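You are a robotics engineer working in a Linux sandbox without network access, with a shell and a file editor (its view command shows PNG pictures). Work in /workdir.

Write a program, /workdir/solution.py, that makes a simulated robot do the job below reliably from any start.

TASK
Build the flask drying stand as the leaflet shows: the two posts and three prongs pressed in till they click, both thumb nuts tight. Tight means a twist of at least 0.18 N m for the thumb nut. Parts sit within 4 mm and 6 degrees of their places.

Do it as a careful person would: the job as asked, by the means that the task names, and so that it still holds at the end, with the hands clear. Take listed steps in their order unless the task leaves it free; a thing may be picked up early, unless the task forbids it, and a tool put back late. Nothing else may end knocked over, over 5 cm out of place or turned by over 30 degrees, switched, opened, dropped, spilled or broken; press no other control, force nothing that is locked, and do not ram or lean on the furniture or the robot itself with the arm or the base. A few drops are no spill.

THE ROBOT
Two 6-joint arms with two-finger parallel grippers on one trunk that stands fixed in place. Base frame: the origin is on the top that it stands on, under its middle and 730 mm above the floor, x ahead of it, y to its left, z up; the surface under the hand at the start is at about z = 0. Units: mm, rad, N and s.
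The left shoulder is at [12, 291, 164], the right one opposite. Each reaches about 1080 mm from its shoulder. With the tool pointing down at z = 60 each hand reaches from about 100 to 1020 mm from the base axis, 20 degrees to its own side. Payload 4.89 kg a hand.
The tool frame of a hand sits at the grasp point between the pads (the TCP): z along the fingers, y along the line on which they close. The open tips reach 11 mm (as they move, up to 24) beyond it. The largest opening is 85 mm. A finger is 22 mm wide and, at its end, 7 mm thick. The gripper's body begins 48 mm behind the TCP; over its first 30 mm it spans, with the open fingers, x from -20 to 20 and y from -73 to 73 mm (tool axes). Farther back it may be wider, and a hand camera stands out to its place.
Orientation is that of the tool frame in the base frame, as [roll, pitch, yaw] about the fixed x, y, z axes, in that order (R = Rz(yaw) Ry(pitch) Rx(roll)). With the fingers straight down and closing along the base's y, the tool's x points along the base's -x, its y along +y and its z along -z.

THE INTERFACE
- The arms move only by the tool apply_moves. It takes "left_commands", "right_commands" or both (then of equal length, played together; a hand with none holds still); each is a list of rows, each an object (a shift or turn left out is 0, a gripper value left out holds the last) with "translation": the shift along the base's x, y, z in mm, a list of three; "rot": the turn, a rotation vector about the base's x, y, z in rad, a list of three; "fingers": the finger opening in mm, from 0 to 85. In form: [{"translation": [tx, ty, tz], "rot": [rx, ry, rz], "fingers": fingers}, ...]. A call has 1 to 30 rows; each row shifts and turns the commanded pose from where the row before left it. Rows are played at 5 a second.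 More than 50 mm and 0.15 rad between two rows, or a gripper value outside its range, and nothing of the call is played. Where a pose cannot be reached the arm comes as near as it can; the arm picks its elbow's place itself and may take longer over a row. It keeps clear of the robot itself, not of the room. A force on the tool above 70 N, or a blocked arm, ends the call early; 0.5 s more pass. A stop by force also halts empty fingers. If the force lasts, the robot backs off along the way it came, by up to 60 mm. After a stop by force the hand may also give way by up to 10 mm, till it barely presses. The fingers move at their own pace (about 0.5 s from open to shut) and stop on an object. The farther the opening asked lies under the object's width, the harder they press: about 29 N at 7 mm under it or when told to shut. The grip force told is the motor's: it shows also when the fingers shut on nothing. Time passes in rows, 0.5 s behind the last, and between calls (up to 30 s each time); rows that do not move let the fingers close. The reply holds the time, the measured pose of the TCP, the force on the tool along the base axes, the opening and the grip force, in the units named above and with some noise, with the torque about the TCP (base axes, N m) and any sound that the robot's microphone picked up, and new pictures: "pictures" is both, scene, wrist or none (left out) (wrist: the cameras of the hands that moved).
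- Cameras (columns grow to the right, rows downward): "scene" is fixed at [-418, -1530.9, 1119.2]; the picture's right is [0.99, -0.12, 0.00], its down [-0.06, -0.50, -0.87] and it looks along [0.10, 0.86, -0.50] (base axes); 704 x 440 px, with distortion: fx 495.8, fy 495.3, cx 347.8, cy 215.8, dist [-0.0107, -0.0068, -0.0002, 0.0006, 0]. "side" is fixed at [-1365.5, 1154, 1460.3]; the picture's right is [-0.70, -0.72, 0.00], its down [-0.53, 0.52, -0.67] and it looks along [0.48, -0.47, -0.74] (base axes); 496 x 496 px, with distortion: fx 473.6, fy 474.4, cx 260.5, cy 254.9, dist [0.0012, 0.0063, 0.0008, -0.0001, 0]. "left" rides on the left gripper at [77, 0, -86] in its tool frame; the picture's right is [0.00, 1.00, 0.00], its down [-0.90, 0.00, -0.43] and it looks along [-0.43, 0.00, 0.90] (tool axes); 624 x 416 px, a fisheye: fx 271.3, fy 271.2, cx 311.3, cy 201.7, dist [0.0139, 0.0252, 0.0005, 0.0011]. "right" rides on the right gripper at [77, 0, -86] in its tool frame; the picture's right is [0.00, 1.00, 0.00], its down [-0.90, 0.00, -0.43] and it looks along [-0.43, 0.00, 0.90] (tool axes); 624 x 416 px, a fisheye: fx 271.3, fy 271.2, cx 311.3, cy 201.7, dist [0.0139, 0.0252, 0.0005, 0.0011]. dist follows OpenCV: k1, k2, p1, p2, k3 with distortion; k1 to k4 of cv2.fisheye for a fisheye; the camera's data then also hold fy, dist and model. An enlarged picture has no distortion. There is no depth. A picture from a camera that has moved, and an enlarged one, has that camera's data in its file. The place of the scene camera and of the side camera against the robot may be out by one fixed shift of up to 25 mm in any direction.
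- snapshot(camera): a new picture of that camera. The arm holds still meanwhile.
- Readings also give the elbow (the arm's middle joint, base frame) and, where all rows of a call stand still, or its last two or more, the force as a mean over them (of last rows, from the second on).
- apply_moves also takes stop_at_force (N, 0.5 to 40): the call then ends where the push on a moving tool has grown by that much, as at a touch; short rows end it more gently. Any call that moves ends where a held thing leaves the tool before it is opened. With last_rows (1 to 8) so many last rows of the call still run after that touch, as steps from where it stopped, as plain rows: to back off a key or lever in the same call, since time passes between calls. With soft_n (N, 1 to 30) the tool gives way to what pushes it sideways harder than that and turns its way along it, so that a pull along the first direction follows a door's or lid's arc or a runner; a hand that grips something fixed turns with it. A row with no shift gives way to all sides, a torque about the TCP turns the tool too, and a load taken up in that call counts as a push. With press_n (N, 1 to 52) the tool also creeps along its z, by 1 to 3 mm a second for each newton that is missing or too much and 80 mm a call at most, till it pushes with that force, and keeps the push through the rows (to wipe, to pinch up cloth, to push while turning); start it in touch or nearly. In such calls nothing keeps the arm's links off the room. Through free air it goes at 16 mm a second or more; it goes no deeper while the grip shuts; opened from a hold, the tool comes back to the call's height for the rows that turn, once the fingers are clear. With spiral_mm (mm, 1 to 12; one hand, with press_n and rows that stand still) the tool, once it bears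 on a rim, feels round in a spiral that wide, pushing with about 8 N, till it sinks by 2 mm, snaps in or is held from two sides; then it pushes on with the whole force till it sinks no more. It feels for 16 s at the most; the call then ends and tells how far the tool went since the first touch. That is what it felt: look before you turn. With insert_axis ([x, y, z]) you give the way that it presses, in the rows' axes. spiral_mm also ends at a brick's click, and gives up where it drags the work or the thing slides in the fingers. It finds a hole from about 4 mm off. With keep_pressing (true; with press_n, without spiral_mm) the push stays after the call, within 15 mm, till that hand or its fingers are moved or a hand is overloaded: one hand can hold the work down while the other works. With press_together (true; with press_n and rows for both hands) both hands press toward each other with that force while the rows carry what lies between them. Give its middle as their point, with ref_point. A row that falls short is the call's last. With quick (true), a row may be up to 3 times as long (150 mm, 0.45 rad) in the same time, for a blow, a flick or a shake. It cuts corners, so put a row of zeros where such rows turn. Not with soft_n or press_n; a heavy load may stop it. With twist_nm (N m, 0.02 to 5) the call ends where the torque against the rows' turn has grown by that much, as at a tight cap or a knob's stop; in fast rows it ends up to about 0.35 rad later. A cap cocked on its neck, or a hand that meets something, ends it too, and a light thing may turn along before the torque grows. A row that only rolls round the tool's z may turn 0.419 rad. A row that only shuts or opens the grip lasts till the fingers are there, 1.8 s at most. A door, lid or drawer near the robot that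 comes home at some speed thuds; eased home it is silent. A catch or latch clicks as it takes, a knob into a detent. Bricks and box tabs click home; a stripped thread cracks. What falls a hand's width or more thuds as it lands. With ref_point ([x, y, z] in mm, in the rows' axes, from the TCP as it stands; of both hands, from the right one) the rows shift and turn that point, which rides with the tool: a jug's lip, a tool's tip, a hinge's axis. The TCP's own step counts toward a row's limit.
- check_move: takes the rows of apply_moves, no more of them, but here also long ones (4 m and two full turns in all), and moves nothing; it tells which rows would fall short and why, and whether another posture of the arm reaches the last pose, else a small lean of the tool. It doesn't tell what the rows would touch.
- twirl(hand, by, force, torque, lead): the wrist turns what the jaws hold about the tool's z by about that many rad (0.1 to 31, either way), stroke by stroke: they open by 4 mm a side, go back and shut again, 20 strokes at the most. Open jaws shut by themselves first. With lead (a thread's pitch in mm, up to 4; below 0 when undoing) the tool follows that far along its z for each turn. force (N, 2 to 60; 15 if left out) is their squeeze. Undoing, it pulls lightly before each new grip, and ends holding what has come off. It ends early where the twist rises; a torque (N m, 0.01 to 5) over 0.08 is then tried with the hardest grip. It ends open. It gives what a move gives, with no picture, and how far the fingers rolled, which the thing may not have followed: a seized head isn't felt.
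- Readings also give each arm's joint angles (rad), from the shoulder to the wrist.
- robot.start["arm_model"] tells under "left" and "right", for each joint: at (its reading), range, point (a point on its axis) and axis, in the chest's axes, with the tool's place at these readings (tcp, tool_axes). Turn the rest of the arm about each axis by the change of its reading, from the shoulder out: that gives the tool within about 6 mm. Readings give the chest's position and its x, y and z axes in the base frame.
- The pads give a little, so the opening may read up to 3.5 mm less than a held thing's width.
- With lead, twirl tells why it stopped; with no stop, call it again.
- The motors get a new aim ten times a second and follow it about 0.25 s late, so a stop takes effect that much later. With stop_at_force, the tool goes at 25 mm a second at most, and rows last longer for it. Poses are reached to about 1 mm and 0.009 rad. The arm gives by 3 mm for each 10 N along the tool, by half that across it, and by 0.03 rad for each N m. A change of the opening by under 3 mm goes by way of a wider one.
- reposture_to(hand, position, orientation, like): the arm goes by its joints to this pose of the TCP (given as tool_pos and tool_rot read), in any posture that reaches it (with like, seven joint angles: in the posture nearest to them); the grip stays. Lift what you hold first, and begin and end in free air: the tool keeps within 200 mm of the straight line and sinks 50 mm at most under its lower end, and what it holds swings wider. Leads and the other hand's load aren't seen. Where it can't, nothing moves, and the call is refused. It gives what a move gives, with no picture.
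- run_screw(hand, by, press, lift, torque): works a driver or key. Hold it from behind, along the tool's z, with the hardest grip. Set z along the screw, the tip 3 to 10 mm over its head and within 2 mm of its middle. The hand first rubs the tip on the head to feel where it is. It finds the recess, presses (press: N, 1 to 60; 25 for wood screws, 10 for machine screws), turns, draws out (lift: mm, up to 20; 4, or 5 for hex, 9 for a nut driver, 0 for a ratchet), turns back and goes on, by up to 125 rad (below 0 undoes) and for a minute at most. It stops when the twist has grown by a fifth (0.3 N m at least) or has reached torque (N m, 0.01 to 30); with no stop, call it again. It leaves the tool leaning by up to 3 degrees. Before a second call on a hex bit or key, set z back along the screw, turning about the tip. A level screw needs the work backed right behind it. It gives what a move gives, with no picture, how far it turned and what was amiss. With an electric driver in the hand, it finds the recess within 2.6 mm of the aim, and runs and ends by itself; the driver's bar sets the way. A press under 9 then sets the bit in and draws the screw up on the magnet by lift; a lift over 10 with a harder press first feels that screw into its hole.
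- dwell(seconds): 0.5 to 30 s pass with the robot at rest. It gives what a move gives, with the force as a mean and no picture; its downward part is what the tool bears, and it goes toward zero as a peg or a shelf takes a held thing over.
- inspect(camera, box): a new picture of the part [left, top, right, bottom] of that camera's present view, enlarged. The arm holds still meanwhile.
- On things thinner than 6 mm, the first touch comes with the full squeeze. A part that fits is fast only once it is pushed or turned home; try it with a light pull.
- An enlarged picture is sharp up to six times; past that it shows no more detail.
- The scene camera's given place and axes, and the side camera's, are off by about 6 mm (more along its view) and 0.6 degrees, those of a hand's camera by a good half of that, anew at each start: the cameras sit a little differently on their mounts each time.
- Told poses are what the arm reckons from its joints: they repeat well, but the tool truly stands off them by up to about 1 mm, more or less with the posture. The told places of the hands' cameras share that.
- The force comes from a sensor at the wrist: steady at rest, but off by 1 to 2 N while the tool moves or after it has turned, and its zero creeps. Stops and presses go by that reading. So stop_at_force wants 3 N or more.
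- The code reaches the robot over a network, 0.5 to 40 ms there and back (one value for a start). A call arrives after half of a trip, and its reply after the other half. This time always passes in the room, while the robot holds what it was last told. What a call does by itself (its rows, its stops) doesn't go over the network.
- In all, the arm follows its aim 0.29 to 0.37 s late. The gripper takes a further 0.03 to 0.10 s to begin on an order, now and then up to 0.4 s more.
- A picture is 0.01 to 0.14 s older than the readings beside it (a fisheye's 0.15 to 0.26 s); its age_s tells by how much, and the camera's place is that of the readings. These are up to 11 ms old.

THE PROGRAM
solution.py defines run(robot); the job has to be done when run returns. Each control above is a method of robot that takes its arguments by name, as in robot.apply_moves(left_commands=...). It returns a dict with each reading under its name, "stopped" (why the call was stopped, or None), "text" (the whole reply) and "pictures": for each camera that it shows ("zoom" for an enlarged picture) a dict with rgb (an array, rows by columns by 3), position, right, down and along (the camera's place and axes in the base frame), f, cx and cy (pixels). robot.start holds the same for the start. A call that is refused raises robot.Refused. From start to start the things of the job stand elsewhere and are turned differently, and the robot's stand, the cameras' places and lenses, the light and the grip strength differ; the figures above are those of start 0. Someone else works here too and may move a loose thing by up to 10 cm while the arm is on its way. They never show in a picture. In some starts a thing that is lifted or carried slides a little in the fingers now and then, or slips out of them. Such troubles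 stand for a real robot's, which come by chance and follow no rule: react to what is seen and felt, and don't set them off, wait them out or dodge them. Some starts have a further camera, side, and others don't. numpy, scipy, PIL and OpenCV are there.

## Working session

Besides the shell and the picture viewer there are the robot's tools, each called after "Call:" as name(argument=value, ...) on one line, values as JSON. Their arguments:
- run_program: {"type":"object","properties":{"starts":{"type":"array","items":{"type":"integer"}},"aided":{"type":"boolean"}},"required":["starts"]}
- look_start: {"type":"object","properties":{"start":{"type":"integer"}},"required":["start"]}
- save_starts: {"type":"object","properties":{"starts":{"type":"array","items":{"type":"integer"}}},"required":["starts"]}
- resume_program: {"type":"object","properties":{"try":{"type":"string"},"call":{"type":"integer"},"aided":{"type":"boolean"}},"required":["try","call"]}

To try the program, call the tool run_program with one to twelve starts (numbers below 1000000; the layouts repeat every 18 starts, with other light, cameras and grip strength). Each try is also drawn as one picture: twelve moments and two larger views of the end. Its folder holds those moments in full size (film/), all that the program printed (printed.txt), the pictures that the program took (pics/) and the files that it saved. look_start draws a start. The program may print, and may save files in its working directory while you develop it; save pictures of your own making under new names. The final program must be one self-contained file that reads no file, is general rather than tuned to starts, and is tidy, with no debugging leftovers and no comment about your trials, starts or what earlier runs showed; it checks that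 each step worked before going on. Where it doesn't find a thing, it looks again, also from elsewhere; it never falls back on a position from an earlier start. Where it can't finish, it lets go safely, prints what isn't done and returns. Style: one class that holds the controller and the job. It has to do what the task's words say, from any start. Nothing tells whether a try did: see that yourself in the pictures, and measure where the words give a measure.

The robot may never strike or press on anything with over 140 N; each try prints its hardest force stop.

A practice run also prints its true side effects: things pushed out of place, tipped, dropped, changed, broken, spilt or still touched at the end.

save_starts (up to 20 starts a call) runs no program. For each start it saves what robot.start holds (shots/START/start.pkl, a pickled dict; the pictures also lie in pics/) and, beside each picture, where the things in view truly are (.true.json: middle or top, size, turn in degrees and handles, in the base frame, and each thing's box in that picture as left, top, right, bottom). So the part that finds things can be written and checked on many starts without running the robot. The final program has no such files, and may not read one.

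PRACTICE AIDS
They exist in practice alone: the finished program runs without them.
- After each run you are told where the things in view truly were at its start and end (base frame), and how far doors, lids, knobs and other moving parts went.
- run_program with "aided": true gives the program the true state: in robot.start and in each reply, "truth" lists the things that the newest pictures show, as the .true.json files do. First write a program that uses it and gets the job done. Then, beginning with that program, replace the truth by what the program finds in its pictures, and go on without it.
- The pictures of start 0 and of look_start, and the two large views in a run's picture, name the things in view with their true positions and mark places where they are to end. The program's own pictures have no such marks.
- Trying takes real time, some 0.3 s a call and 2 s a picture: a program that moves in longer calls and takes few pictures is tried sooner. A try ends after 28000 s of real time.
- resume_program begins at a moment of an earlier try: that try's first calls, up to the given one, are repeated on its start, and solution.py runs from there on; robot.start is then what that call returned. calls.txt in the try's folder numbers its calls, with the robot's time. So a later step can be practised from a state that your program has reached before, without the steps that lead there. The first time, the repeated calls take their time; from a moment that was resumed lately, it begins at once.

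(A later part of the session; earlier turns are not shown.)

```bash
cd /workdir; cat src/a_geom.py src/b_parts.py
```

```text
"""Builds the flask drying stand with two arms and their hand cameras.

Order of the leaflet: grid, cup, two posts, shelf, two thumb nuts, three prongs.
Each part is found in a picture, gripped, measured in the hand, felt into its
place and checked there. Lengths are mm, angles rad, poses 4 x 4 matrices.
"""
from itertools import cycle, product
from types import SimpleNamespace

import cv2
import numpy as np
from scipy.ndimage import binary_dilation
from scipy.spatial.transform import Rotation

# ---------------------------------------------------------------- geometry

UP = np.array([0.0, 0.0, 1.0])
DOWN = np.diag([-1.0, 1.0, -1.0, 1.0])


def shift(x=0.0, y=0.0, z=0.0):
    pose = np.eye(4)
    pose[:3, 3] = x, y, z
    return pose


def turn(x=0.0, y=0.0, z=0.0):
    pose = np.eye(4)
    pose[:3, :3] = cv2.Rodrigues(np.array([x, y, z], float))[0]
    return pose


def inverse(pose):
    return np.linalg.inv(pose)


def carry(pose, points):
    """Points of a pose's own frame in the frame that the pose is given in."""
    points = np.asarray(points, float)
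    if pose.ndim == 2:
        return points @ pose[:3, :3].T + pose[:3, 3]
    return points @ pose[:, :3, :3].transpose(0, 2, 1) + pose[:, None, :3, 3]


def rotation_between(start, end):
    return Rotation.from_matrix(end[:3, :3] @ start[:3, :3].T).as_rotvec()


def length(vectors):
    return np.linalg.norm(vectors, axis=-1)


def unit(vectors):
    return vectors / (length(vectors)[..., None] + 1e-12)


def approach(tool):
    """The steepest way up from a tool pose that does not lead across the pads."""
    return unit(UP - tool[2, 1] * tool[:3, 1])


def straight(start, end, step=12.0):
    """Poses along a straight move, both ends included."""
    travel, twist = end[:3, 3] - start[:3, 3], rotation_between(start, end)
    count = max(1, int(np.ceil(max(length(travel), 330 * length(twist)) / step)))
    share = np.linspace(0, 1, count + 1)[:, None]
    poses = np.tile(start, (count + 1, 1, 1))
    poses[:, :3, :3] = Rotation.from_rotvec(share * twist).as_matrix() @ start[:3, :3]
    poses[:, :3, 3] += share * travel
    return poses


def block(x, y, low, high, half_x, half_y=None, corner=0.0):
    """An upright prism with rounded corners; round if only one half width is given."""
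    if half_y is None:
        half_y = corner = half_x
    return x, y, low, high, half_x, half_y, corner


def rim(x, y, z, half_x, half_y=None, corner=0.0):
    """Points round a level rounded rectangle or circle."""
    if half_y is None:
        half_y = corner = half_x
    angle = (np.arange(48) // 12 + np.arange(48) % 12 / 11) * np.pi / 2
    side = np.repeat([[1, 1], [-1, 1], [-1, -1], [1, -1]], 12, axis=0)
    flat = side * [half_x - corner, half_y - corner] + corner * np.c_[np.cos(angle), np.sin(angle)]
    return np.unique(np.c_[flat + [x, y], np.full(48, z)].round(6), axis=0)


def distance_to_blocks(points, pose, blocks):
    """Distance from each point to the nearest of a thing's blocks (below 0 inside)."""
    x, y, low, high, half_x, half_y, corner = np.array(blocks, float).T
    local = carry(inverse(pose), points.reshape(-1, 3))
    out_x = abs(local[:, :1] - x) - half_x + corner
    out_y = abs(local[:, 1:2] - y) - half_y + corner
    out_z = abs(local[:, 2:] - (low + high) / 2) - (high - low) / 2
    flat = np.hypot(np.maximum(out_x, 0), np.maximum(out_y, 0)) - corner
    distance = np.hypot(np.maximum(flat, 0), np.maximum(out_z, 0))
    return distance.min(axis=1).reshape(points.shape[:-1])


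# ---------------------------------------------------------------- the robot's shape

HANDS = ('left', 'right')
MIRROR = {'left': np.array([1.0, -1.0, 1.0]), 'right': np.ones(3)}
SHOULDER = np.array([60.0, -420.0, 164.0])
UPPER_ARM, FOREARM, WRIST_OFFSET, WRIST_LINK, HAND_LENGTH = 425.0, 392.0, 134.0, 100.0, 242.0
CAMERA = np.array([[77.0, 0.0, -86.0]])
JOINT_LOW = np.array([-2.9, -1.6, 0.2, -1.1, 0.35, -2.98])
JOINT_HIGH = np.array([2.9, 1.9, 2.77, 4.7, 2.8, 2.98])
ARM_RADII = np.array([84, 74, 62] + [58, 60, 62] + [24] * 3 + [52] * 9 + [60] * 3 + [46] * 8 + [44] * 4, float)
PEDESTAL, HOUSING, UPPER_PARTS, FOREARM_PARTS, WRIST_PARTS = 3, 9, 18, slice(21, 28), 29
PARKINGS = [np.array([swing, lean, bend, lean + bend, np.pi / 2, 0.0])
            for swings in ((-1.8, -2.3, -2.75, -1.2), (-0.8, -0.4, 0.0, 0.4))
            for lean, bend in ((-0.25, 1.6), (0.3, 0.7), (-0.2, 1.0), (-0.6, 1.6)) for swing in swings]
PEDESTALS = ((60, -420, 100), (60, 420, 100), (0, 0, 70))
MAST = np.array([[0, 0, 20, 52], [15, 0, 95, 42], [-45, 0, 110, 36]]
                + [[20 - 0.19 * z, 0, z, 26] for z in range(130, 1000, 25)], float)


def finger_reach(gap):
    """How far the finger tips stand beyond the TCP at this opening."""
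    return np.sqrt(57.1 ** 2 - (gap / 2 - 4.9) ** 2) - 32


def hand_spheres(gap):
    """The hand as spheres (x, y, z, radius) in the tool frame."""
    tip, half = finger_reach(gap), gap / 2
    spheres = [[0, 0, z, 43] for z in (-255, -215, -180, -145, -112)]
    spheres += [[-46, 0, -105, 24], [50, 0, -112, 14], [85, 0, -103, 22]]
    for side in (-1, 1):
        spheres += [[0, side * 24, -72, 27], [0, side * (58 + 0.12 * gap), -72, 17],
                    [0, side * (half + 24), tip - 52, 16], [0, side * (half + 9), tip - 47, 13],
                    [0, side * (41 + 0.31 * gap), tip / 2 - 62, 16]]
        spheres += [[x, side * (half + out), tip - back, radius] for x in (-6, 6)
                    for out, back, radius in ((4, 5.5, 5.5), (5, 14, 6.5), (7, 23, 7.5), (8, 33, 8))]
    return np.array(spheres, float)


def forward(hand, joints):
    """Tool poses and the middles of the arm's spheres for rows of six joint angles."""
    q = np.atleast_2d(joints).T[:, :, None]
    out = np.hstack([np.cos(q[0]), np.sin(q[0]), 0 * q[0]])
    across = np.cross(UP, out)
    shoulder = SHOULDER + 0 * out
    elbow = shoulder + UPPER_ARM * (out * np.sin(q[1]) + UP * np.cos(q[1]))
    cuff = elbow + FOREARM * (out * np.sin(q[1] + q[2]) + UP * np.cos(q[1] + q[2]))
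    pitch = q[1] + q[2] - q[3]
    back = UP * np.sin(pitch) - out * np.cos(pitch)
    knuckle = cuff + WRIST_OFFSET * across
    z = np.sin(q[4]) * np.cross(back, across) + np.cos(q[4]) * across
    x = np.cos(q[5]) * back + np.sin(q[5]) * np.cross(z, back)
    tcp = knuckle - WRIST_LINK * back + HAND_LENGTH * z
    middles = [shoulder + UP * rise for rise in (-134, -70, 10)]
    middles += [shoulder + across * offset for offset in (70, 115, 155)]
    middles += [shoulder + 193 * across + 42 * (out * np.sin(angle) - UP * np.cos(angle)) for angle in (-0.9, 0, 0.9)]
    middles += [shoulder + 138 * across + t * (elbow - shoulder) for t in np.linspace(0.1, 0.9, 9)]
    middles += [elbow + across * offset for offset in (145, 75, 7)]
    middles += [elbow + 7 * across + t * (cuff - elbow) for t in np.linspace(0.12, 0.9, 8)]
    middles += [cuff, cuff + 65 * across, knuckle + 8 * back, knuckle - 50 * back]
    mirror = MIRROR[hand]
    poses = np.tile(np.eye(4), (len(out), 1, 1))
    poses[:, :3] = np.stack([x * mirror, np.cross(z * mirror, x * mirror), z * mirror, tcp * mirror], axis=2)
    return poses, np.stack(middles, axis=1) * mirror


def joints_for(hand, poses):
    """Joint angles for tool poses, elbow up; NaN where a pose is out of reach."""
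    poses = poses.reshape(-1, 4, 4)
    x, z, tcp = (poses[:, :3, column] * MIRROR[hand] for column in (0, 2, 3))
    wrist = tcp - HAND_LENGTH * z - SHOULDER
    with np.errstate(invalid='ignore'):
        swing = np.arctan2(wrist[:, 1], wrist[:, 0]) - np.arcsin(WRIST_OFFSET / length(wrist[:, :2]))
        out = np.c_[np.cos(swing), np.sin(swing), 0 * swing]
        across = np.cross(UP, out)
        back = unit(np.cross(across, z))
        knuckle = wrist + WRIST_LINK * back
        far, high = (knuckle * out).sum(axis=1), knuckle[:, 2]
        bend = np.arccos((far ** 2 + high ** 2 - UPPER_ARM ** 2 - FOREARM ** 2) / (2 * UPPER_ARM * FOREARM))
        lean = np.arctan2(far, high) - np.arctan2(FOREARM * np.sin(bend), UPPER_ARM + FOREARM * np.cos(bend))
        pitch = np.arctan2(back[:, 2], -(back * out).sum(axis=1))
        joints = np.c_[swing, lean, bend, lean + bend - pitch, np.arccos((z * across).sum(axis=1)),
                       np.arctan2((x * np.cross(z, back)).sum(axis=1), (x * back).sum(axis=1))]
        joints[~((joints > JOINT_LOW) & (joints < JOINT_HIGH)).all(axis=1)] = np.nan
    return joints


def gaps_between(middles, radii, other_middles, other_radii):
    """For each posture, the least gap between two sets of spheres."""
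    square = ((middles ** 2).sum(axis=-1)[..., None] + (other_middles ** 2).sum(axis=-1)[..., None, :]
              - 2 * middles @ np.swapaxes(other_middles, -1, -2))
    return (np.sqrt(np.maximum(square, 0)) - radii[:, None] - other_radii).min(axis=(1, 2))


def other_hand(hand):
    return HANDS[hand == 'left']


def row(travel=(0, 0, 0), twist=(0, 0, 0)):
    return {'translation': [float(value) for value in travel], 'rot': [float(value) for value in twist]}


# ---------------------------------------------------------------- the things of the job
#
# Each kind has its origin under its middle, z up as it stands in the finished stand.
# blocks: its bulk. turns: its symmetry about z. width, spots: where the pads take it.
# lead_in: how far above its seat it meets the stand. push: the force that seats it.
# held: its outlines as seen in the hand. looks: how it shows from above when it stands
# upright, lies on its side (its -x upward) or stands on its head.

UPRIGHT, LYING, UPSIDE_DOWN = 1, 0, -1


def attitude(pose):
    return round(0.7 * pose[2, 2])


def points(xs, ys, zs):
    return np.array(list(product(xs, ys, zs)), float)


def joined(*groups):
    return np.vstack(groups)


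def look(probes, around, edges=(), leans=(), sway=(0.01, 0.01)):
    """probes: groups of points that show a colour; around: the same for what lies beside the thing.

    edges: convex outlines, each with the cue that tells its inside from its outside.
    leans: turns about x and y in which it may come to rest on other things; sway: its scatter about these.
    """
    return SimpleNamespace(probes=probes, around=around, edges=list(edges), leans=[(0, 0), *leans], sway=sway)


def kind(blocks, looks, held=(), turns=1, **handling):
    corners = np.vstack([rim(x, y, z, a, b, corner) for x, y, low, high, a, b, corner in blocks for z in (low, high)])
    return SimpleNamespace(blocks=blocks, looks=looks, held=list(held or looks[UPRIGHT].edges), turns=turns,
                           corners=corners, middle=(corners.min(axis=0) + corners.max(axis=0)) / 2, **handling)


def beside(colour, half_x, half_y, z):
    """Probes along the four sides of a level rectangle."""
    shares = np.array([-0.6, 0, 0.6])
    return [(colour, joined(points(half_x * shares, [-half_y, half_y], [z]),
                            points([-half_x, half_x], half_y * shares, [z])))]


SQUARE_SOCKETS = ((-100, 45), (100, 45))
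ROUND_SOCKETS = ((-95, -36), (-30, -36), (35, -36))
RING = (97, -36)
PLATE_TOP, SHELF_TOP = 24.0, 159.0
PLATE_LEANS = dict(leans=[(0, 0.22), (0, 0.44), (0.4, 0)], sway=(0.2, 0.15))
PLATE_SPOTS = [(x, 0, 5) for x in (0, -15, 15, -30, 30, -45, 45, -60, 60, -75, 75)]
CUP_WALL = joined(rim(0, 0, 0.5, 24), rim(0, 0, 69.6, 24))
CUP_MOUTH = rim(0, 0, 69.6, 21)
KNURL = joined(rim(0, 0, 5, 13.7), rim(0, 0, 17.4, 13.7))
HUB = joined(rim(0, 0, 0, 7.7), rim(0, 0, 5, 7.7))
STUD = joined(rim(0, 0, 125, 2.9), rim(0, 0, 144.5, 2.9), rim(0, 0, 146, 2))
PRONG_TIP = joined(rim(0, 0, 102, 6.5), *[rim(0, 0, 124.5 + 4 * np.sin(angle), 2.5 + 4 * np.cos(angle))
                                          for angle in np.linspace(0, np.pi / 2, 5)])
COLLAR = joined(rim(0, 0, 12.7, 7.7), rim(0, 0, 24, 7.7), rim(0, 0, 25, 6.7))
ROD = joined(rim(0, 0, 25, 4), rim(0, 0, 102, 4))
LEAFLET_FACE = shift(y=-95.5) @ turn(x=-0.468)
LEAFLET_EDGES = [(carry(LEAFLET_FACE, points([-210, 210], [0], [0.5, 297])), 'cool')]
LEAFLET_STEPS = [0, 5, 11, 18, 28, 42, 60, 80, 100, 125, 150, 175, 200, 230, 266]

KINDS = {
    'leaflet': kind(
        [block(0, low / 4, 0, high, 211, 96.5 - low / 4) for low, high in zip(LEAFLET_STEPS, LEAFLET_STEPS[1:])],
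        {UPRIGHT: look(
            [('pale', carry(LEAFLET_FACE, points(xs, [0], zs)))
             for xs, zs in ((range(-190, 60, 38), [10]), ([-200], [30, 70, 110]), ([200], [30, 70, 110]),
                            (range(-150, 151, 50), [70, 110, 150]))]
            + [('deep', carry(LEAFLET_FACE, points([98, 118, 138, 158], [0], [26, 40])))],
            [('wood', points(range(-190, 191, 38), [-108], [0]))]
            + [('wood', points([x], [-98, -90, -82], [0])) for x in (-226, 226)])}),
    'base': kind(
        [block(0, 0, 0, PLATE_TOP, 130, 75, 3), block(*RING, 0, 33, 28)]
        + [block(x, y, 0, 52, 11.2, 11.2, 5) for x, y in SQUARE_SOCKETS]
        + [block(x, y, 0, 40, 8.9) for x, y in ROUND_SOCKETS],
        {UPRIGHT: look(
            [('pale', joined(points([-65, -20, 20, 65], [8, 35, 66], [24]), points([-121, 121], [8], [24]),
                             points([-120, -62, 2, 60], [-67], [24]))),
             ('dark', joined([(x, y, 42.0) for x, y in SQUARE_SOCKETS], [(x, y, 33.0) for x, y in ROUND_SOCKETS]))],
            beside('wood', 144.5, 89.5, 10),
            [(joined(*[rim(x, y, z, 11.15, 11.15, 5) for z in (24, 52)]), 'dark') for x, y in SQUARE_SOCKETS]
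            + [(joined(rim(x, y, 24, 8.9), rim(x, y, 38.3, 8.9), rim(x, y, 39.8, 7.9)), 'dark')
               for x, y in ROUND_SOCKETS]
            + [(joined(rim(*RING, 24, 28), rim(*RING, 33, 28)), 'dark'),
               (joined(*[rim(0, 0, z, 130, 75, 2) for z in (1, 23.5)]), 'cool')])}),
    'holder': kind(
        [block(0, 0, 0, 19, 125, 25)],
        {UPRIGHT: look([], [('not green', joined(*[rim(x, 0, 122, 24)[::6] for x in (0, 50, 100)]))])}),
    'grid': kind(
        [block(0, 0, 0, 10, 91, 28)],
        {UPRIGHT: look(
            [('green', joined(points([-65, 0, 65], [-19, 19], [10]), points([-87, -32, 32, 87], [-24, 24], [10])))],
            beside('not green', 100.5, 37.5, 5),
            [(joined(rim(0, 0, 0, 91, 28), rim(0, 0, 10, 91, 28)), 'green')]
            + [(rim(x, 0, 10, 9.45), 'gap in green') for x in (-65, 0, 65)], **PLATE_LEANS)},
        turns=2, width=56, spots=PLATE_SPOTS, lead_in=16, push=6),
    'shelf': kind(
        [block(0, 0, 0, 10, 118, 28)],
        {UPRIGHT: look(
            [('pale', joined(points([-111, -88, 88, 111], [-20, 20], [10]), points([-44, 0, 44], [-24, 24], [10])))],
            beside('wood', 127.5, 37.5, 5),
            [(rim(0, 0, 10, 118, 28), 'white')] + [(rim(x, 0, 9.8, 3.5), 'gap in white') for x in (-100, 100)]
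            + [(rim(12.5 * k, 0, 10, 1.9, 20.8), 'gap in white') for k in (-6, -3, 0, 3, 6)], **PLATE_LEANS)},
        turns=2, width=56, spots=PLATE_SPOTS, lead_in=21, push=6),
    'cup': kind(
        [block(0, 0, 0, 70, 24)],
        {UPRIGHT: look(
            [('blue', rim(0, 0, 68, 20)[::4]), ('deep', points([-10, 10], [-10, 10], [50, 66]))],
            beside('not blue', 38.5, 38.5, 10),
            [(rim(0, 0, 69.6, 24), 'blue'), (CUP_MOUTH, 'gap in white')]),
         LYING: look(
            [('blue', points([0], [-19, 0, 19], [5, 35, 65]))],
            [('not blue', joined(points([0], [-32, 32], [10, 35, 60]), points([0], [-15, 15], [-12, 82])))],
            [(CUP_WALL, 'blue'), (CUP_MOUTH, 'gap in white')], [(0, 0.35), (0, -0.35)], (0.01, 0.15)),
         UPSIDE_DOWN: look(
            [('blue', joined(rim(0, 0, 2, 20)[::4], (0, 0, 2)))],
            beside('not blue', 38.5, 38.5, 60),
            [(CUP_WALL, 'blue')])},
        [(rim(0, 0, 69.6, 24), 'blue'), (CUP_MOUTH, 'gap in white'), (CUP_WALL, 'blue')],
        turns=12, width=48, spots=[(0, 0, 60), (0, 0, 40)], lead_in=9, push=6),
    'nut': kind(
        [block(0, 0, 0, 18, 14)],
        {UPRIGHT: look(
            [('black', joined(rim(0, 0, 11, 10)[::6], (0, 0, 11)))],
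            beside('not black', 24, 24, 9),
            [(KNURL, 'knob')]),
         LYING: look(
            [('black', joined(points([0], [-11, 0, 11], [8, 15]), points([0], [-4, 4], [2])))],
            [('not black', joined(points([0], [-20, 20], [5, 14]), points([0], [-9, 0, 9], [-6, 24])))],
            [(KNURL, 'knob'), (HUB, 'knob')]),
         UPSIDE_DOWN: look(
            [('black', joined(rim(0, 0, 11, 10)[::6], (0, 0, 11)))],
            beside('not black', 24, 24, 9),
            [(KNURL, 'knob'), (HUB, 'knob'), (rim(0, 0, 0, 3.4), 'hole')])},
        turns=12, width=28, spots=[(0, 0, 10)], lead_in=5, push=5),
    'post': kind(
        [block(0, 0, 0, 125, 7, 7, 1), block(0, 0, 125, 146, 3)],
        {UPRIGHT: look(
            [('steel', joined(points([-4, 4], [-4, 4], [125]), (0, 0, 132)))],
            beside('wood', 17, 17, 125),
            [(rim(0, 0, 125, 7, 7, 1), 'cool'), (np.maximum(STUD, [-3, -3, 131]), None)],
            [(0, 0.3), (0.3, 0)], (0.12, 0.12)),
         LYING: look(
            [('steel', points([-7], [-3, 3], [6, 35, 63, 90, 119])), ('steel', points([0], [0], [131, 136, 141]))],
            [('wood', joined(points([-3], [-16, 16], [15, 45, 75, 105]), points([0], [-9, 9], [135, 143]),
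                             points([0], [-3, 3], [-9])))],
            [(points([-7], [-6.5, 6.5], [0.5, 124.5]), 'cool'), (STUD, None)],
            [(0, 0.21), (0, -0.21)], (0.04, 0.12))},
        [(rim(0, 0, 125, 7, 7, 1), None), (STUD, None), (joined(rim(0, 0, 0, 7, 7, 1), rim(0, 0, 125, 7, 7, 1)), None)],
        turns=4, width=14, spots=[(0, 0, 110), (0, 0, 85), (0, 0, 60), (0, 0, 20)], lead_in=28, push=12),
    'prong': kind(
        [block(0, 0, 0, 102, 4), block(0, 0, 12.7, 25, 7.7), block(0, 0, 102, 128.5, 6.5)],
        {UPRIGHT: look(
            [('green', points([0], [0], [110, 116, 122])), ('dark', rim(0, 0, 20, 5)[::8])],
            [('not green', rim(0, 0, 116, 24)[::6])],
            [(PRONG_TIP, 'green'), (COLLAR, 'dark')], [(0, 0.28)], (0.12, 0.12)),
         LYING: look(
            [('green', points([0], [-3, 3], [107, 115, 123])), ('dark', points([0], [-3, 3], [16, 22])),
             ('steel', points([0], [0], range(35, 96, 15)))],
            [],
            [(PRONG_TIP, 'green'), (COLLAR, 'dark'), (ROD, None)], [(0, 0.2), (0, -0.2)], (0.01, 0.12))},
        [(PRONG_TIP, None), (COLLAR, None), (ROD, None)],
        turns=12, width=13.5, spots=[(0, 0, 122), (0, 0, 130), (0, 0, 18)], lead_in=13, push=10),
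}

IN_HOLDER = {'post 1': shift(-100, 0, 5), 'post 2': shift(-50, 0, 5),
             'prong 1': shift(0, 0, 6), 'prong 2': shift(50, 0, 6), 'prong 3': shift(100, 0, 6)}
NAMES = ['leaflet', 'base', 'holder', 'grid', 'shelf', 'cup', 'nut 1', 'nut 2'] + list(IN_HOLDER)
SEATS = {'grid': shift(-30, -36, PLATE_TOP), 'cup': shift(*RING, PLATE_TOP),
         'post 1': shift(-100, 45, PLATE_TOP), 'post 2': shift(100, 45, PLATE_TOP), 'shelf': shift(0, 45, 149),
         'nut 1': shift(-100, 45, SHELF_TOP), 'nut 2': shift(100, 45, SHELF_TOP),
         'prong 1': shift(-95, -36, 27), 'prong 2': shift(-30, -36, 27), 'prong 3': shift(35, -36, 27)}
THREAD = 6.4                            # height above the shelf at which a nut meets its thread
STROKE = 2.6                            # longest roll of the wrist in one stroke
TIGHT, TWIST_AIM = 0.21, 0.3            # N m: what a nut must have borne, and what is aimed at
ATTEMPTS = 14                           # goes at one step
SHIFT_STEP, TURN_STEP = 1.05, 0.0087    # the least steps that the arm makes
OPENING, NARROW_OPENING = 18.0, 8.0     # how much wider than a part the fingers open
TILTS = np.radians(np.arange(-180, 180, 7.5))
LOOKOUTS = [(420, -150, 180), (400, -150, -90), (450, -400, -150), (330, -50, 90), (200, 200, 180), (400, -150, 0)]
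TABLE = (-220.0, 780.0, -720.0, 840.0)
TRAVEL_FLOOR = 195.0                    # hand and load travel above this height
UNSEEN_ZONES = {'leaflet': [block(600, 0, 0, 270, 190, 430)],
                'holder': [block(330, y, 0, 155, 100, 170) for y in (-440, 440)]}


def span(blocks):
    """Radius of a ball about a thing's origin that holds all its blocks."""
    return max(np.sqrt((abs(x) + a) ** 2 + (abs(y) + b) ** 2 + high ** 2) for x, y, _, high, a, b, _ in blocks)


def spheres_of(shape, pose):
    """Spheres (x, y, z, radius) that fill a thing at this pose."""
    spheres = []
    for x, y, low, high, half_x, half_y, _ in shape.blocks:
        half = np.array([half_x, half_y, (high - low) / 2])
        radius = half.min()
        axes = [np.linspace(radius - size, size - radius, 1 + int(np.ceil((size - radius) / max(radius, 9))))
                for size in half]
        middles = carry(pose, points(*axes) + [x, y, (low + high) / 2])
        spheres.append(np.c_[middles, np.full(len(middles), radius + 1)])
    return np.vstack(spheres)


def rest(shape, way, lean=(0, 0), height=0.0):
    """A thing's pose in this attitude and lean, its middle over the origin and its lowest point at that height."""
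    pose = turn(*lean) @ turn(y=np.arccos(way)) @ shift(*-shape.middle)
    return shift(z=height - carry(pose, shape.corners)[:, 2].min()) @ pose


def heading(shape, pose):
    """The level frame at a thing's middle, turned as the thing is from its rest."""
    level = pose @ turn(y=-np.arccos(attitude(pose)))
    return shift(*carry(pose, shape.middle)) @ turn(z=np.arctan2(level[1, 0], level[0, 0]))


def laid_flat(shape, pose, level=0.0):
    """The nearest pose in which a thing rests squarely on a surface at this height."""
    return shift(z=level - carry(pose, shape.middle)[2]) @ heading(shape, pose) @ rest(shape, attitude(pose))


def apart(shape, pose, other):
    """How far a thing's corners are apart between two poses, at the most."""
    return length(carry(pose, shape.corners) - carry(other, shape.corners)).max()
```

```bash
cd /workdir; cat src/b_vision.py src/d_see.py
```

```text
# ---------------------------------------------------------------- pictures

def camera_pose(view):
    """The camera's true pose: the told one, mended by its mount error (mm and mrad, tool axes)."""
    axes = view.tool[:3, :3]
    pose = turn(*(axes @ view.error[3:] / 1000)) @ view.told
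    pose[:3, 3] = view.told[:3, 3] + axes @ view.error[:3]
    return pose


def lens_radius(view, angle):
    k1, k2, k3, k4 = view.lens
    square = angle * angle
    return angle * (1 + square * (k1 + square * (k2 + square * (k3 + square * k4))))


def project(view, points):
    """Pixels (column, row) of points in the base frame."""
    camera = camera_pose(view)
    local = (points - camera[:3, 3]) @ camera[:3, :3]
    if view.lens is None:
        scale = 1 / np.maximum(local[..., 2], 1e-3)
    else:
        radius = np.hypot(local[..., 0], local[..., 1]) + 1e-9
        scale = lens_radius(view, np.arctan2(radius, local[..., 2])) / radius
    return local[..., :2] * scale[..., None] * view.focal + view.centre


def rays_of(view, pixels):
    """Unit directions, in the base frame, in which a fisheye picture's pixels look."""
    flat = (pixels - view.centre) / view.focal
    angles = np.linspace(0, 1.5, 200)
    angle = np.interp(length(flat), lens_radius(view, angles), angles)[..., None]
    return np.concatenate([unit(flat) * np.sin(angle), np.cos(angle)], axis=-1) @ camera_pose(view)[:3, :3].T


def in_picture(view, pixels, border=2.0):
    height, width = view.size
    inside = ((pixels >= border) & (pixels <= np.array([width, height]) - 1 - border)).all(axis=-1)
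    return inside if view.lens is None else inside & (length(pixels - view.centre) < 305)


def distance_to_hit(origin, rays, pose, blocks):
    """How far each ray goes till it meets one of a thing's blocks, taken as boxes; inf if never."""
    reach, result = span(blocks), np.full(len(rays), np.inf)
    towards = pose[:3, 3] - origin
    grazing = np.sqrt(towards @ towards - reach ** 2) if length(towards) > reach + 1e-6 else -np.inf
    near = np.flatnonzero(rays @ towards > grazing)
    start, step = -towards @ pose[:3, :3], 1 / (rays[near] @ pose[:3, :3] + 1e-12)
    for x, y, low, high, half_x, half_y, _ in blocks:
        first = ([x - half_x, y - half_y, low] - start) * step
        second = ([x + half_x, y + half_y, high] - start) * step
        enter, leave = np.minimum(first, second).max(axis=1), np.maximum(first, second).min(axis=1)
        result[near] = np.where((enter < leave) & (enter > 0), np.minimum(result[near], enter), result[near])
    return result


def free_sight(view, rays, occluders):
    """How far one sees along each ray; nothing counts as seen in front of the hand's own fingers."""
    origin = camera_pose(view)[:3, 3]
    towards = view.spheres[:, :3] - origin
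    along = rays @ towards.T
    touch = np.sqrt(np.maximum(length(towards) ** 2 - view.spheres[:, 3] ** 2, 1.0))
    depth = np.where(along > touch, along - view.spheres[:, 3], np.inf).min(axis=1)
    for pose, blocks in occluders:
        depth = np.minimum(depth, distance_to_hit(origin, rays, pose, blocks))
    return np.where(np.isfinite(distance_to_hit(origin, rays, view.tool, view.fingers)), 0.0, depth)


def finger_blocks(gap):
    """The outline of the gripper as its camera sees it, in the tool frame."""
    tip, half = finger_reach(gap), gap / 2
    blocks = [block(0, 0, -105, -46, 22, 48)]
    for side in (-1, 1):
        blocks += [block(0, side * (half + 4), tip - 40, tip + 1, 12, 5),
                   block(0, side * (half + 10), tip - 44, tip - 12, 12, 6),
                   block(0, side * (half + 17), tip - 75, tip - 36, 17, 20),
                   block(0, side * (42 + 0.2 * gap), -90, tip - 56, 21, 30)]
    return blocks


def in_sight(view, points, occluders):
    towards = points - camera_pose(view)[:3, 3]
    unhidden = free_sight(view, unit(towards), occluders) > length(towards) - 0.3
    return in_picture(view, project(view, points)) & unhidden


WOOD = np.array([1.246, 1.0, 0.712], np.float32)


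def table_colour(rgb):
    """The colour of the table's wood in a picture, or None if too little of it shows."""
    pixels = rgb[::3, ::3].reshape(-1, 3).astype(np.float32) + 8
    red, green, blue = pixels.T
    wood = pixels[(red > 1.12 * green) & (green > 1.2 * blue) & (red > 60)]
    return np.median(wood, axis=0) if len(wood) > 0.04 * len(pixels) else None


def ramp(values, low, high):
    return np.clip((values - low) / (high - low), 0, 1)


def colour_maps(image):
    """For each colour name, how much each pixel of a balanced picture is of it."""
    red, green, blue = np.log(image).transpose(2, 0, 1)
    light = (red + green + blue) / 3
    maps = {'green': ramp(green - np.maximum(red, blue), 0.06, 0.18),
            'blue': ramp(blue - np.maximum(red, green), 0.1, 0.28)}
    plain, warm = (1 - maps['green']) * (1 - maps['blue']), ramp(red - blue, 0.18, 0.36)
    maps['wood'] = plain * warm * ramp(light, -1.2, -0.8)
    maps['steel'] = plain * (1 - warm)
    maps['pale'] = maps['steel'] * ramp(light, -0.7, -0.35)
    maps['dark'] = plain * ramp(-light, 0.5, 0.85)
    maps['black'] = plain * ramp(-light, 0.45, 0.8) * ramp(blue - red, -0.65, -0.4)
    maps.update({'not ' + name: 1 - maps[name] for name in ('green', 'blue', 'black')})
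    maps['deep'] = np.max([maps['green'], maps['blue'], maps['dark']], axis=0)
    return maps


def coarse_rays(view):
    """The rays of every third pixel as a list, and the shape of that picture."""
    height, width = view.size
    pixels = np.stack(np.meshgrid(np.arange(0, width + 3, 3.0), np.arange(0, height + 3, 3.0)), axis=-1)
    return rays_of(view, pixels).reshape(-1, 3), pixels.shape[:2]


def depth_map(view, occluders):
    """How far one sees at every third pixel; not at all towards what the view is blind to."""
    rays, shape = coarse_rays(view)
    depth = free_sight(view, rays, occluders).reshape(shape).astype(np.float32)
    if view.blind:
        hidden = np.isfinite(free_sight(view, rays, view.blind)).reshape(shape)
        depth[binary_dilation(hidden)] = 0
    return depth


def against_plate(view, base, bare):
    """The view's colours with the grey base plate taken as ground: only what outshines it counts as pale or steel.

    bare: the share of the plate that is sure to be uncovered.
    """
    rays, shape = coarse_rays(view)
    plate = np.isfinite(distance_to_hit(camera_pose(view)[:3, 3], rays, base, KINDS['base'].blocks[:1])).reshape(shape)
    plate = binary_dilation(plate).repeat(3, axis=0).repeat(3, axis=1)[1:view.size[0] + 1, 1:view.size[1] + 1]
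    colours, light = dict(view.colours), np.log(view.image[..., 2])
    grey = light[plate & (colours['pale'] > 0.5)]
    if len(grey) > 300:
        middle, upper = np.percentile(grey, [45 * bare, 68 * bare])
        shine = np.where(plate, ramp(light - upper, 0.02, 0.06 + upper - middle), 1).astype(np.float32)
        colours['steel'], colours['pale'] = shine * colours['steel'], shine * colours['pale']
    colours['wood'] = 1 - colours['steel']
    return colours


def match(views, depths, probes, area, yaws, cell):
    """Lays probes on the table in all these places and yaws; gives the best few as (score, pose)."""
    reach = int(max(length(spots[:, :2]).max() for _, spots in probes) / cell) + 2
    xs, ys = (np.arange(low, high + cell, cell) for low, high in (area[:2], area[2:]))
    wide = [np.arange(-reach, len(axis) + reach) * cell + axis[0] for axis in (xs, ys)]
    levels, layers = {}, {}

    def sighting(view, depth, level):
        plane = np.stack(np.broadcast_arrays(wide[0][:, None], wide[1], level), axis=-1)
        pixels = project(view, plane).astype(np.float32)
        limit = cv2.remap(depth, pixels / 3, None, cv2.INTER_NEAREST)
        return view, pixels, in_picture(view, pixels) & (limit > length(plane - camera_pose(view)[:3, 3]) - 3)

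    def layer(colour, level):
        """The colour at this height as the real part, whether it is in sight as the imaginary part."""
        if level not in levels:
            levels[level] = [sighting(view, depth, level) for view, depth in zip(views, depths)]
        if (colour, level) not in layers:
            layers[colour, level] = sum((cv2.remap(view.colours[colour], pixels, None, cv2.INTER_LINEAR) + 1j) * seen
                                        for view, pixels, seen in levels[level]) / len(views)
        return layers[colour, level]

    scores = np.zeros((len(yaws), len(xs), len(ys)), np.float32)
    for score, yaw in zip(scores, yaws):
        shares, sight = [], 0.0
        for colour, spots in probes:
            total = np.zeros(score.shape, np.complex64)
            for x, y, z in carry(turn(z=yaw), spots):
                i, j = reach + round(x / cell), reach + round(y / cell)
                total += layer(colour, round(z / cell) * cell)[i:i + len(xs), j:j + len(ys)]
            shares.append((total.real + 0.25) / (total.imag + 0.5))
            sight = sight + total.imag / len(spots) / len(probes)
        score[:] = (np.mean(shares, axis=0) + np.min(shares, axis=0)) / 2 * ramp(sight, 0.3, 0.65)
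    found = []
    for _ in range(3):
        k, i, j = np.unravel_index(scores.argmax(), scores.shape)
        best, near = scores[k, i, j], int(15 / cell)
        rows, columns = slice(max(0, i - near), i + near + 1), slice(max(0, j - near), j + near + 1)
        turned = (np.asarray(yaws) - yaws[k] + np.pi) % (2 * np.pi) - np.pi
        weights = np.maximum(scores[:, rows, columns] - best + 0.06, 0) * (abs(turned) < 0.25)[:, None, None]
        weights /= weights.sum()
        x, y = weights.sum(axis=(0, 2)) @ xs[rows], weights.sum(axis=(0, 1)) @ ys[columns]
        found.append((float(best), shift(x, y) @ turn(z=yaws[k] + weights.sum(axis=(1, 2)) @ turned)))
        scores[:, rows, columns] = 0
    return found


CUES = {
    'dark': lambda r, g, b: -(r + g + b) / 3,
    'knob': lambda r, g, b: 1.2 * (b - r) / (r + g + b + 0.4) - (r + g + b) / 4,
    'hole': lambda r, g, b: -np.log(r + g + b) / 4,
    'white': lambda r, g, b: b,
    'gap in white': lambda r, g, b: -b,
    'green': lambda r, g, b: 2.4 * (g - r) / (r + g + b + 0.4),
    'gap in green': lambda r, g, b: 2 * (r - g),
    'blue': lambda r, g, b: 1.8 * (b - r) / (r + g + b + 0.4),
    'cool': lambda r, g, b: 2.4 * (b - r) / (r + g + b + 0.4),
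}
RESTING = [8, 8, 0.6, 0.003, 0.003, 0.08]
ROUGH = [8, 8, 8, 0.008, 0.008, 0.08]
MOUNT = [8, 8, 12, 10, 10, 10]
HELD = [1.5, 0.3, 3, 0.004, 0.04, 0.004]
STEP_FILTER = np.arange(-4, 5) * np.exp(-np.arange(-4, 5) ** 2 / 8.0)
STEP_FILTER = (STEP_FILTER / STEP_FILTER[5:].sum()).astype(np.float32)[None]


def outline_samples(view, corners):
    """Points along the outline of a convex body as the camera sees it, and the way on from each."""
    camera = camera_pose(view)
    towards = unit(corners - camera[:3, 3])
    ahead = unit(towards.mean(axis=0))
    side = unit(np.cross(ahead, camera[:3, 1]))
    flat = towards @ np.c_[side, np.cross(ahead, side)] / np.maximum(towards @ ahead, 0.05)[:, None]
    order = cv2.convexHull((1000 * flat).astype(np.float32), returnPoints=False)[:, 0]
    first, second = corners[order], corners[np.roll(order, -1)]
    walked = np.r_[0, np.cumsum(length(towards[np.roll(order, -1)] - towards[order]))]
    count = int(np.clip(walked[-1] * view.focal[0] / 3, 8, 120))
    at = (np.arange(count) + 0.5) * walked[-1] / count
    index = np.searchsorted(walked, at) - 1
    share = (at - walked[index]) / (walked[index + 1] - walked[index])
    return first[index] + share[:, None] * (second - first)[index], unit(second - first)[index]


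def merged(view, outlines):
    """Of these overlapping outlines, the samples that lie on their common silhouette."""
    shapes = [project(view, spots).astype(np.float32) for spots, _ in outlines]
    outside = [[all(other is shape or cv2.pointPolygonTest(other, pixel, False) < 0 for other in shapes)
                for pixel in shape.tolist()] for shape in shapes]
    return np.concatenate(outside)


def measure_edges(view, edges, pose, occluders, radius):
    """Looks across each outline, this many mm each way, for the step that its cue names.

    The outline of an end face counts only from the face's front.
    """
    parts = [outline_samples(view, carry(pose, corners)) for corners, _ in edges]
    group = np.repeat(np.arange(len(edges)), [len(spots) for spots, _ in parts])
    spots, ways = (np.vstack(column) for column in zip(*parts))
    share = 1 / np.bincount(group)[group]
    eye = carry(inverse(pose), camera_pose(view)[:3, 3])
    shown = np.array([np.ptp(ring[:, 2]) > 0 or unit(eye - ring.mean(axis=0))[2] * np.sign(ring[0, 2] - 1) > 0.1
                      for ring, _ in edges])
    seen = shown[group] & in_sight(view, spots, occluders)
    knob = [part for part, (_, cue) in zip(parts, edges) if cue == 'knob']
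    if len(knob) > 1:
        seen[group < len(knob)] &= merged(view, knob)
    if not seen.any():
        return None
    spots, ways, group, share = spots[seen], ways[seen], group[seen], share[seen]
    pixels = project(view, spots)
    tangent = unit(project(view, spots + 0.2 * ways) - pixels)
    normal = tangent[:, ::-1] * [1, -1]
    middles = np.array([carry(pose, corners).mean(axis=0) for corners, _ in edges])[group]
    normal *= np.sign(((pixels - project(view, spots + 0.02 * (middles - spots))) * normal).sum(axis=1))[:, None]
    scale = view.focal[0] / length(spots - camera_pose(view)[:3, 3])
    window = np.maximum(radius * scale, 1.6)
    pace = np.maximum(0.5, np.maximum(window / 18, scale / 12))
    offsets = pace[:, None] * np.arange(-24, 25)
    across = pixels[:, None] + offsets[..., None] * normal[:, None]
    profile = sum(cv2.remap(view.image, (across + side * (pace[:, None] * tangent)[:, None]).astype(np.float32), None,
                            cv2.INTER_LINEAR, borderMode=cv2.BORDER_REPLICATE) for side in (-2, 0, 2)) / 3
    steps = np.zeros(offsets.shape, np.float32)
    for index in np.unique(group):
        colours, cue = profile[group == index], edges[index][1]
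        if cue is None:
            steps[group == index] = length(cv2.filter2D(colours, -1, STEP_FILTER)) / 1.2
        else:
            steps[group == index] = -cv2.filter2D(CUES[cue](*colours.transpose(2, 0, 1)), -1, STEP_FILTER)
    liking = np.where(abs(offsets) <= window[:, None], 1 - 0.4 * (offsets / window[:, None]) ** 2, 0)
    peaks = (steps >= np.roll(steps, 1, axis=1)) & (steps >= np.roll(steps, -1, axis=1))
    best, each = np.clip((steps * liking * peaks).argmax(axis=1), 1, 47), np.arange(len(spots))
    before, strength, after = (steps[each, best + step] for step in (-1, 0, 1))
    vertex = np.clip((after - before) / (4 * strength - 2 * (before + after) + 1e-6), -1, 1)
    offset = offsets[each, best] + pace * vertex
    found = (strength > 0.07) & (abs(offset) <= window + 0.5)
    return SimpleNamespace(spots=carry(inverse(pose), spots), normal=normal, scale=scale, found=found,
                           target=pixels + offset[:, None] * normal, share=share / len(edges),
                           weight=found * ramp(strength, 0.04, 0.25),
                           chance=np.array([0.15 if cue == 'hole' else 0.62 for _, cue in edges])[group])


def fit_pose(views, edges, guess, spread, occluders, frame, radii=(5, 3, 2, 1.2, 0.8, 0.8), mount=False):
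    """Shifts and turns a thing till its outlines lie on the edges in the views.

    spread: how far it may be from the guess along and about the axes of frame (mm, rad).
    mount: whether the camera's mount error is fitted too.
    Of several views each may be out by a little, and the outlines a little too wide, so that depth comes from parallax.
    """
    within, count = inverse(frame) @ guess, len(views)
    errors = np.tile(np.diag(MOUNT), count)[:6 * mount]
    if count > 1:
        errors = np.vstack([errors, np.kron(np.eye(count), 0.7 * np.eye(2, 6)), np.zeros(6 * count)])
    state = np.zeros(6 + len(errors))

    def scene_at(state):
        change = state[:6] * spread
        mended = [SimpleNamespace(**dict(vars(view), error=view.error + error))
                  for view, error in zip(views, (state[6:] @ errors).reshape(count, 6))]
        return frame @ shift(*change[:3]) @ turn(*change[3:]) @ within, mended

    def misses(state):
        pose, mended = scene_at(state)
        across = [((project(view, carry(pose, one.spots)) - one.target) * one.normal).sum(axis=1) / one.scale
                  for view, one in zip(mended, measured) if one]
        return np.concatenate(across) + 0.2 * state[-1] * (count > 1)

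    for radius in radii:
        pose, mended = scene_at(state)
        measured = [measure_edges(view, edges, pose, occluders, radius) for view in mended]
        if not any(measured):
            return SimpleNamespace(pose=guess, quality=0.0, seen=0.0, evidence=0.0, strain=0.0)
        scale, weight, share, found, chance = (np.concatenate([getattr(one, key) for one in measured if one])
                                               for key in ('scale', 'weight', 'share', 'found', 'chance'))
        noise = 0.1 + 0.3 / scale
        for _ in range(3):
            miss = misses(state)
            slopes = np.stack([misses(state + 1e-3 * step) - miss for step in np.eye(len(state))], axis=1) / 1e-3
            outlying = 1 + (miss / np.maximum(noise, radius / 4)) ** 2
            trust = weight * np.sqrt(share * len(edges)) / noise ** 2 / outlying ** 2
            knowledge = (slopes.T * trust) @ slopes + np.eye(len(state))
            state = state - np.linalg.solve(knowledge, (slopes.T * trust) @ miss + state)
    good, strain = found & (abs(misses(state)) < 0.25 + 2 * noise), (state[6 + 6 * mount:] ** 2).sum() / count
    return SimpleNamespace(pose=scene_at(state)[0], quality=share @ good / share.sum(), seen=share.sum() / count,
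                           evidence=share @ (good - chance) * len(edges) / count - 0.02 * strain, strain=strain,
                           mount=views[0].error + state[6:12] * MOUNT if mount else None)

    # ------------------------------------------------------------ seeing

    def view_from(self, hand, picture):
        told = shift(*picture['position'])
        told[:3, :3] = np.c_[picture['right'], picture['down'], picture['along']]
        fisheye = picture.get('model') == 'fisheye'
        if fisheye:
            colour = table_colour(picture['rgb'])
            self.table_colour[hand] = self.table_colour.get(hand, 140 * WOOD) if colour is None else colour
        smooth = cv2.GaussianBlur(picture['rgb'].astype(np.float32), (0, 0), 0.6)
        image = (smooth + 8) * (WOOD / self.table_colour[hand])
        own, other = (np.column_stack(self.robot_spheres(name)) for name in (hand, other_hand(hand)))
        return SimpleNamespace(
            hand=hand, told=told, tool=self.tool(hand), error=self.mount_error[hand],
            focal=np.array([picture['f'], picture.get('fy', picture['f'])]),
            centre=np.array([picture['cx'], picture['cy']]), lens=picture['dist'] if fisheye else None,
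            image=image, size=image.shape[:2], colours=colour_maps(image) if fisheye else None, blind=(),
            spheres=np.vstack([own[:WRIST_PARTS], other, MAST]) + [0, 0, 0, 4], fingers=finger_blocks(self.gap(hand)))

    def snapshot(self, hand):
        return self.view_from(hand, self.call('snapshot', camera=hand)['pictures'][hand])

    def enlarge(self, view, spots):
        """An enlarged picture of these points, or the view itself where that would gain little."""
        pixels = project(view, spots)
        low, high = pixels.min(axis=0), pixels.max(axis=0)
        size = max((high - low).max() + 16, 70)
        if size > 280:
            return view
        corner = np.clip((low + high - size) / 2, 0, np.array(view.size[::-1]) - size)
        box = [int(value) for value in (*corner, *(corner.astype(int) + int(size)))]
        return self.view_from(view.hand, self.call('inspect', camera=view.hand, box=box)['pictures']['zoom'])

    def riders(self, thing):
        return [other for other in self.things.values() if other.carrier == thing.name]

    def occluders(self, *left_out):
        return [(self.pose_of(thing), thing.kind.blocks) for thing in self.things.values()
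                if self.known(thing) and thing.found and not any(thing is other for other in left_out)]

    def known(self, thing):
        return thing.pose is not None and (thing.carrier not in self.things or self.known(self.things[thing.carrier]))

    def look_of(self, thing, pose):
        return thing.kind.looks.get(attitude(pose), thing.kind.looks[UPRIGHT])

    def probes_of(self, thing, pose, view):
        """A thing's probes with those of what rides on it, less those that the riders hide."""
        riders, own, groups = self.riders(thing), self.look_of(thing, pose), {}
        eye, covered = camera_pose(view)[:3, 3], thing.name == 'base' and len(riders) > 0
        for part in [thing] + riders:
            if part is thing:
                probes = own.probes + own.around
            else:
                probes = part.kind.looks[UPRIGHT].probes[:1 if covered else None]
            for index, (colour, spots) in enumerate(probes):
                spots = spots if part is thing else carry(part.pose, spots)
                if riders and self.known(thing):
                    towards = carry(thing.pose, spots) - eye
                    hits = [distance_to_hit(eye, unit(towards), self.pose_of(rider), rider.kind.blocks)
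                            for rider in riders if rider is not part]
                    spots = spots[np.min(hits + [length(towards)], axis=0) >= length(towards)]
                if covered:
                    key = ('steel' if part is thing and colour == 'pale' else colour,)
                else:
                    key = (colour, part.name.split()[0], index)
                groups.setdefault(key, []).extend(spots)
        return [(key[0], carry(pose, spots)) for key, spots in groups.items() if len(spots) > 1]

    def edges_of(self, thing, pose):
        """A thing's outlines; the holder, wood on wood, is told by those of its pegs."""
        if thing.carrier in HANDS:
            return thing.kind.held
        return self.look_of(thing, pose).edges or [(carry(rider.pose, corners), cue) for rider in self.riders(thing)
                                                   for corners, cue in rider.kind.looks[UPRIGHT].edges]

    def hiders(self, thing, pose):
        """What can hide the outlines of a thing at this pose."""
        riders = self.riders(thing)
        return self.occluders(thing, *riders) + [(pose @ rider.pose, rider.kind.blocks) for rider in riders
                                                 if thing.name != 'holder']

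    def candidates(self, thing, views, reach=None, rests=None):
        """Poses at which the views show a thing's colours, with their scores, best first.

        reach: how far from its last place to look. rests: the poses to lay on the table, if not the one that it had.
        """
        shape, area, found = thing.kind, TABLE, []
        if reach is not None:
            x, y, _ = carry(thing.pose, shape.middle)
            area, rests = (x - reach, x + reach, y - reach, y + reach), rests or [shift(-x, -y) @ thing.pose]
        depths = [depth_map(view, self.occluders(thing, *self.riders(thing))) for view in views]
        for pose in rests or [np.eye(4)]:
            turns = shape.turns if abs(pose[2, 2]) > 0.999 else 1
            yaws = np.arange(0, 2 * np.pi / turns, np.radians(4.5)) if turns <= 4 else [0.0]
            if thing.name == 'leaflet':
                yaws = np.arange(-2.1, -1.0, 0.035)
            close = reach is not None and reach < 30
            if close and turns <= 4:
                yaws = np.arange(-3, 4) * 0.03
            cell = 2.0 if close else 4.0 if length(shape.corners - shape.middle).max() > 140 else 3.0
            found += [(score, place @ pose)
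                      for score, place in match(views, depths, self.probes_of(thing, pose, views[0]), area, yaws, cell)]
        return sorted(found, key=lambda one: -one[0])
```

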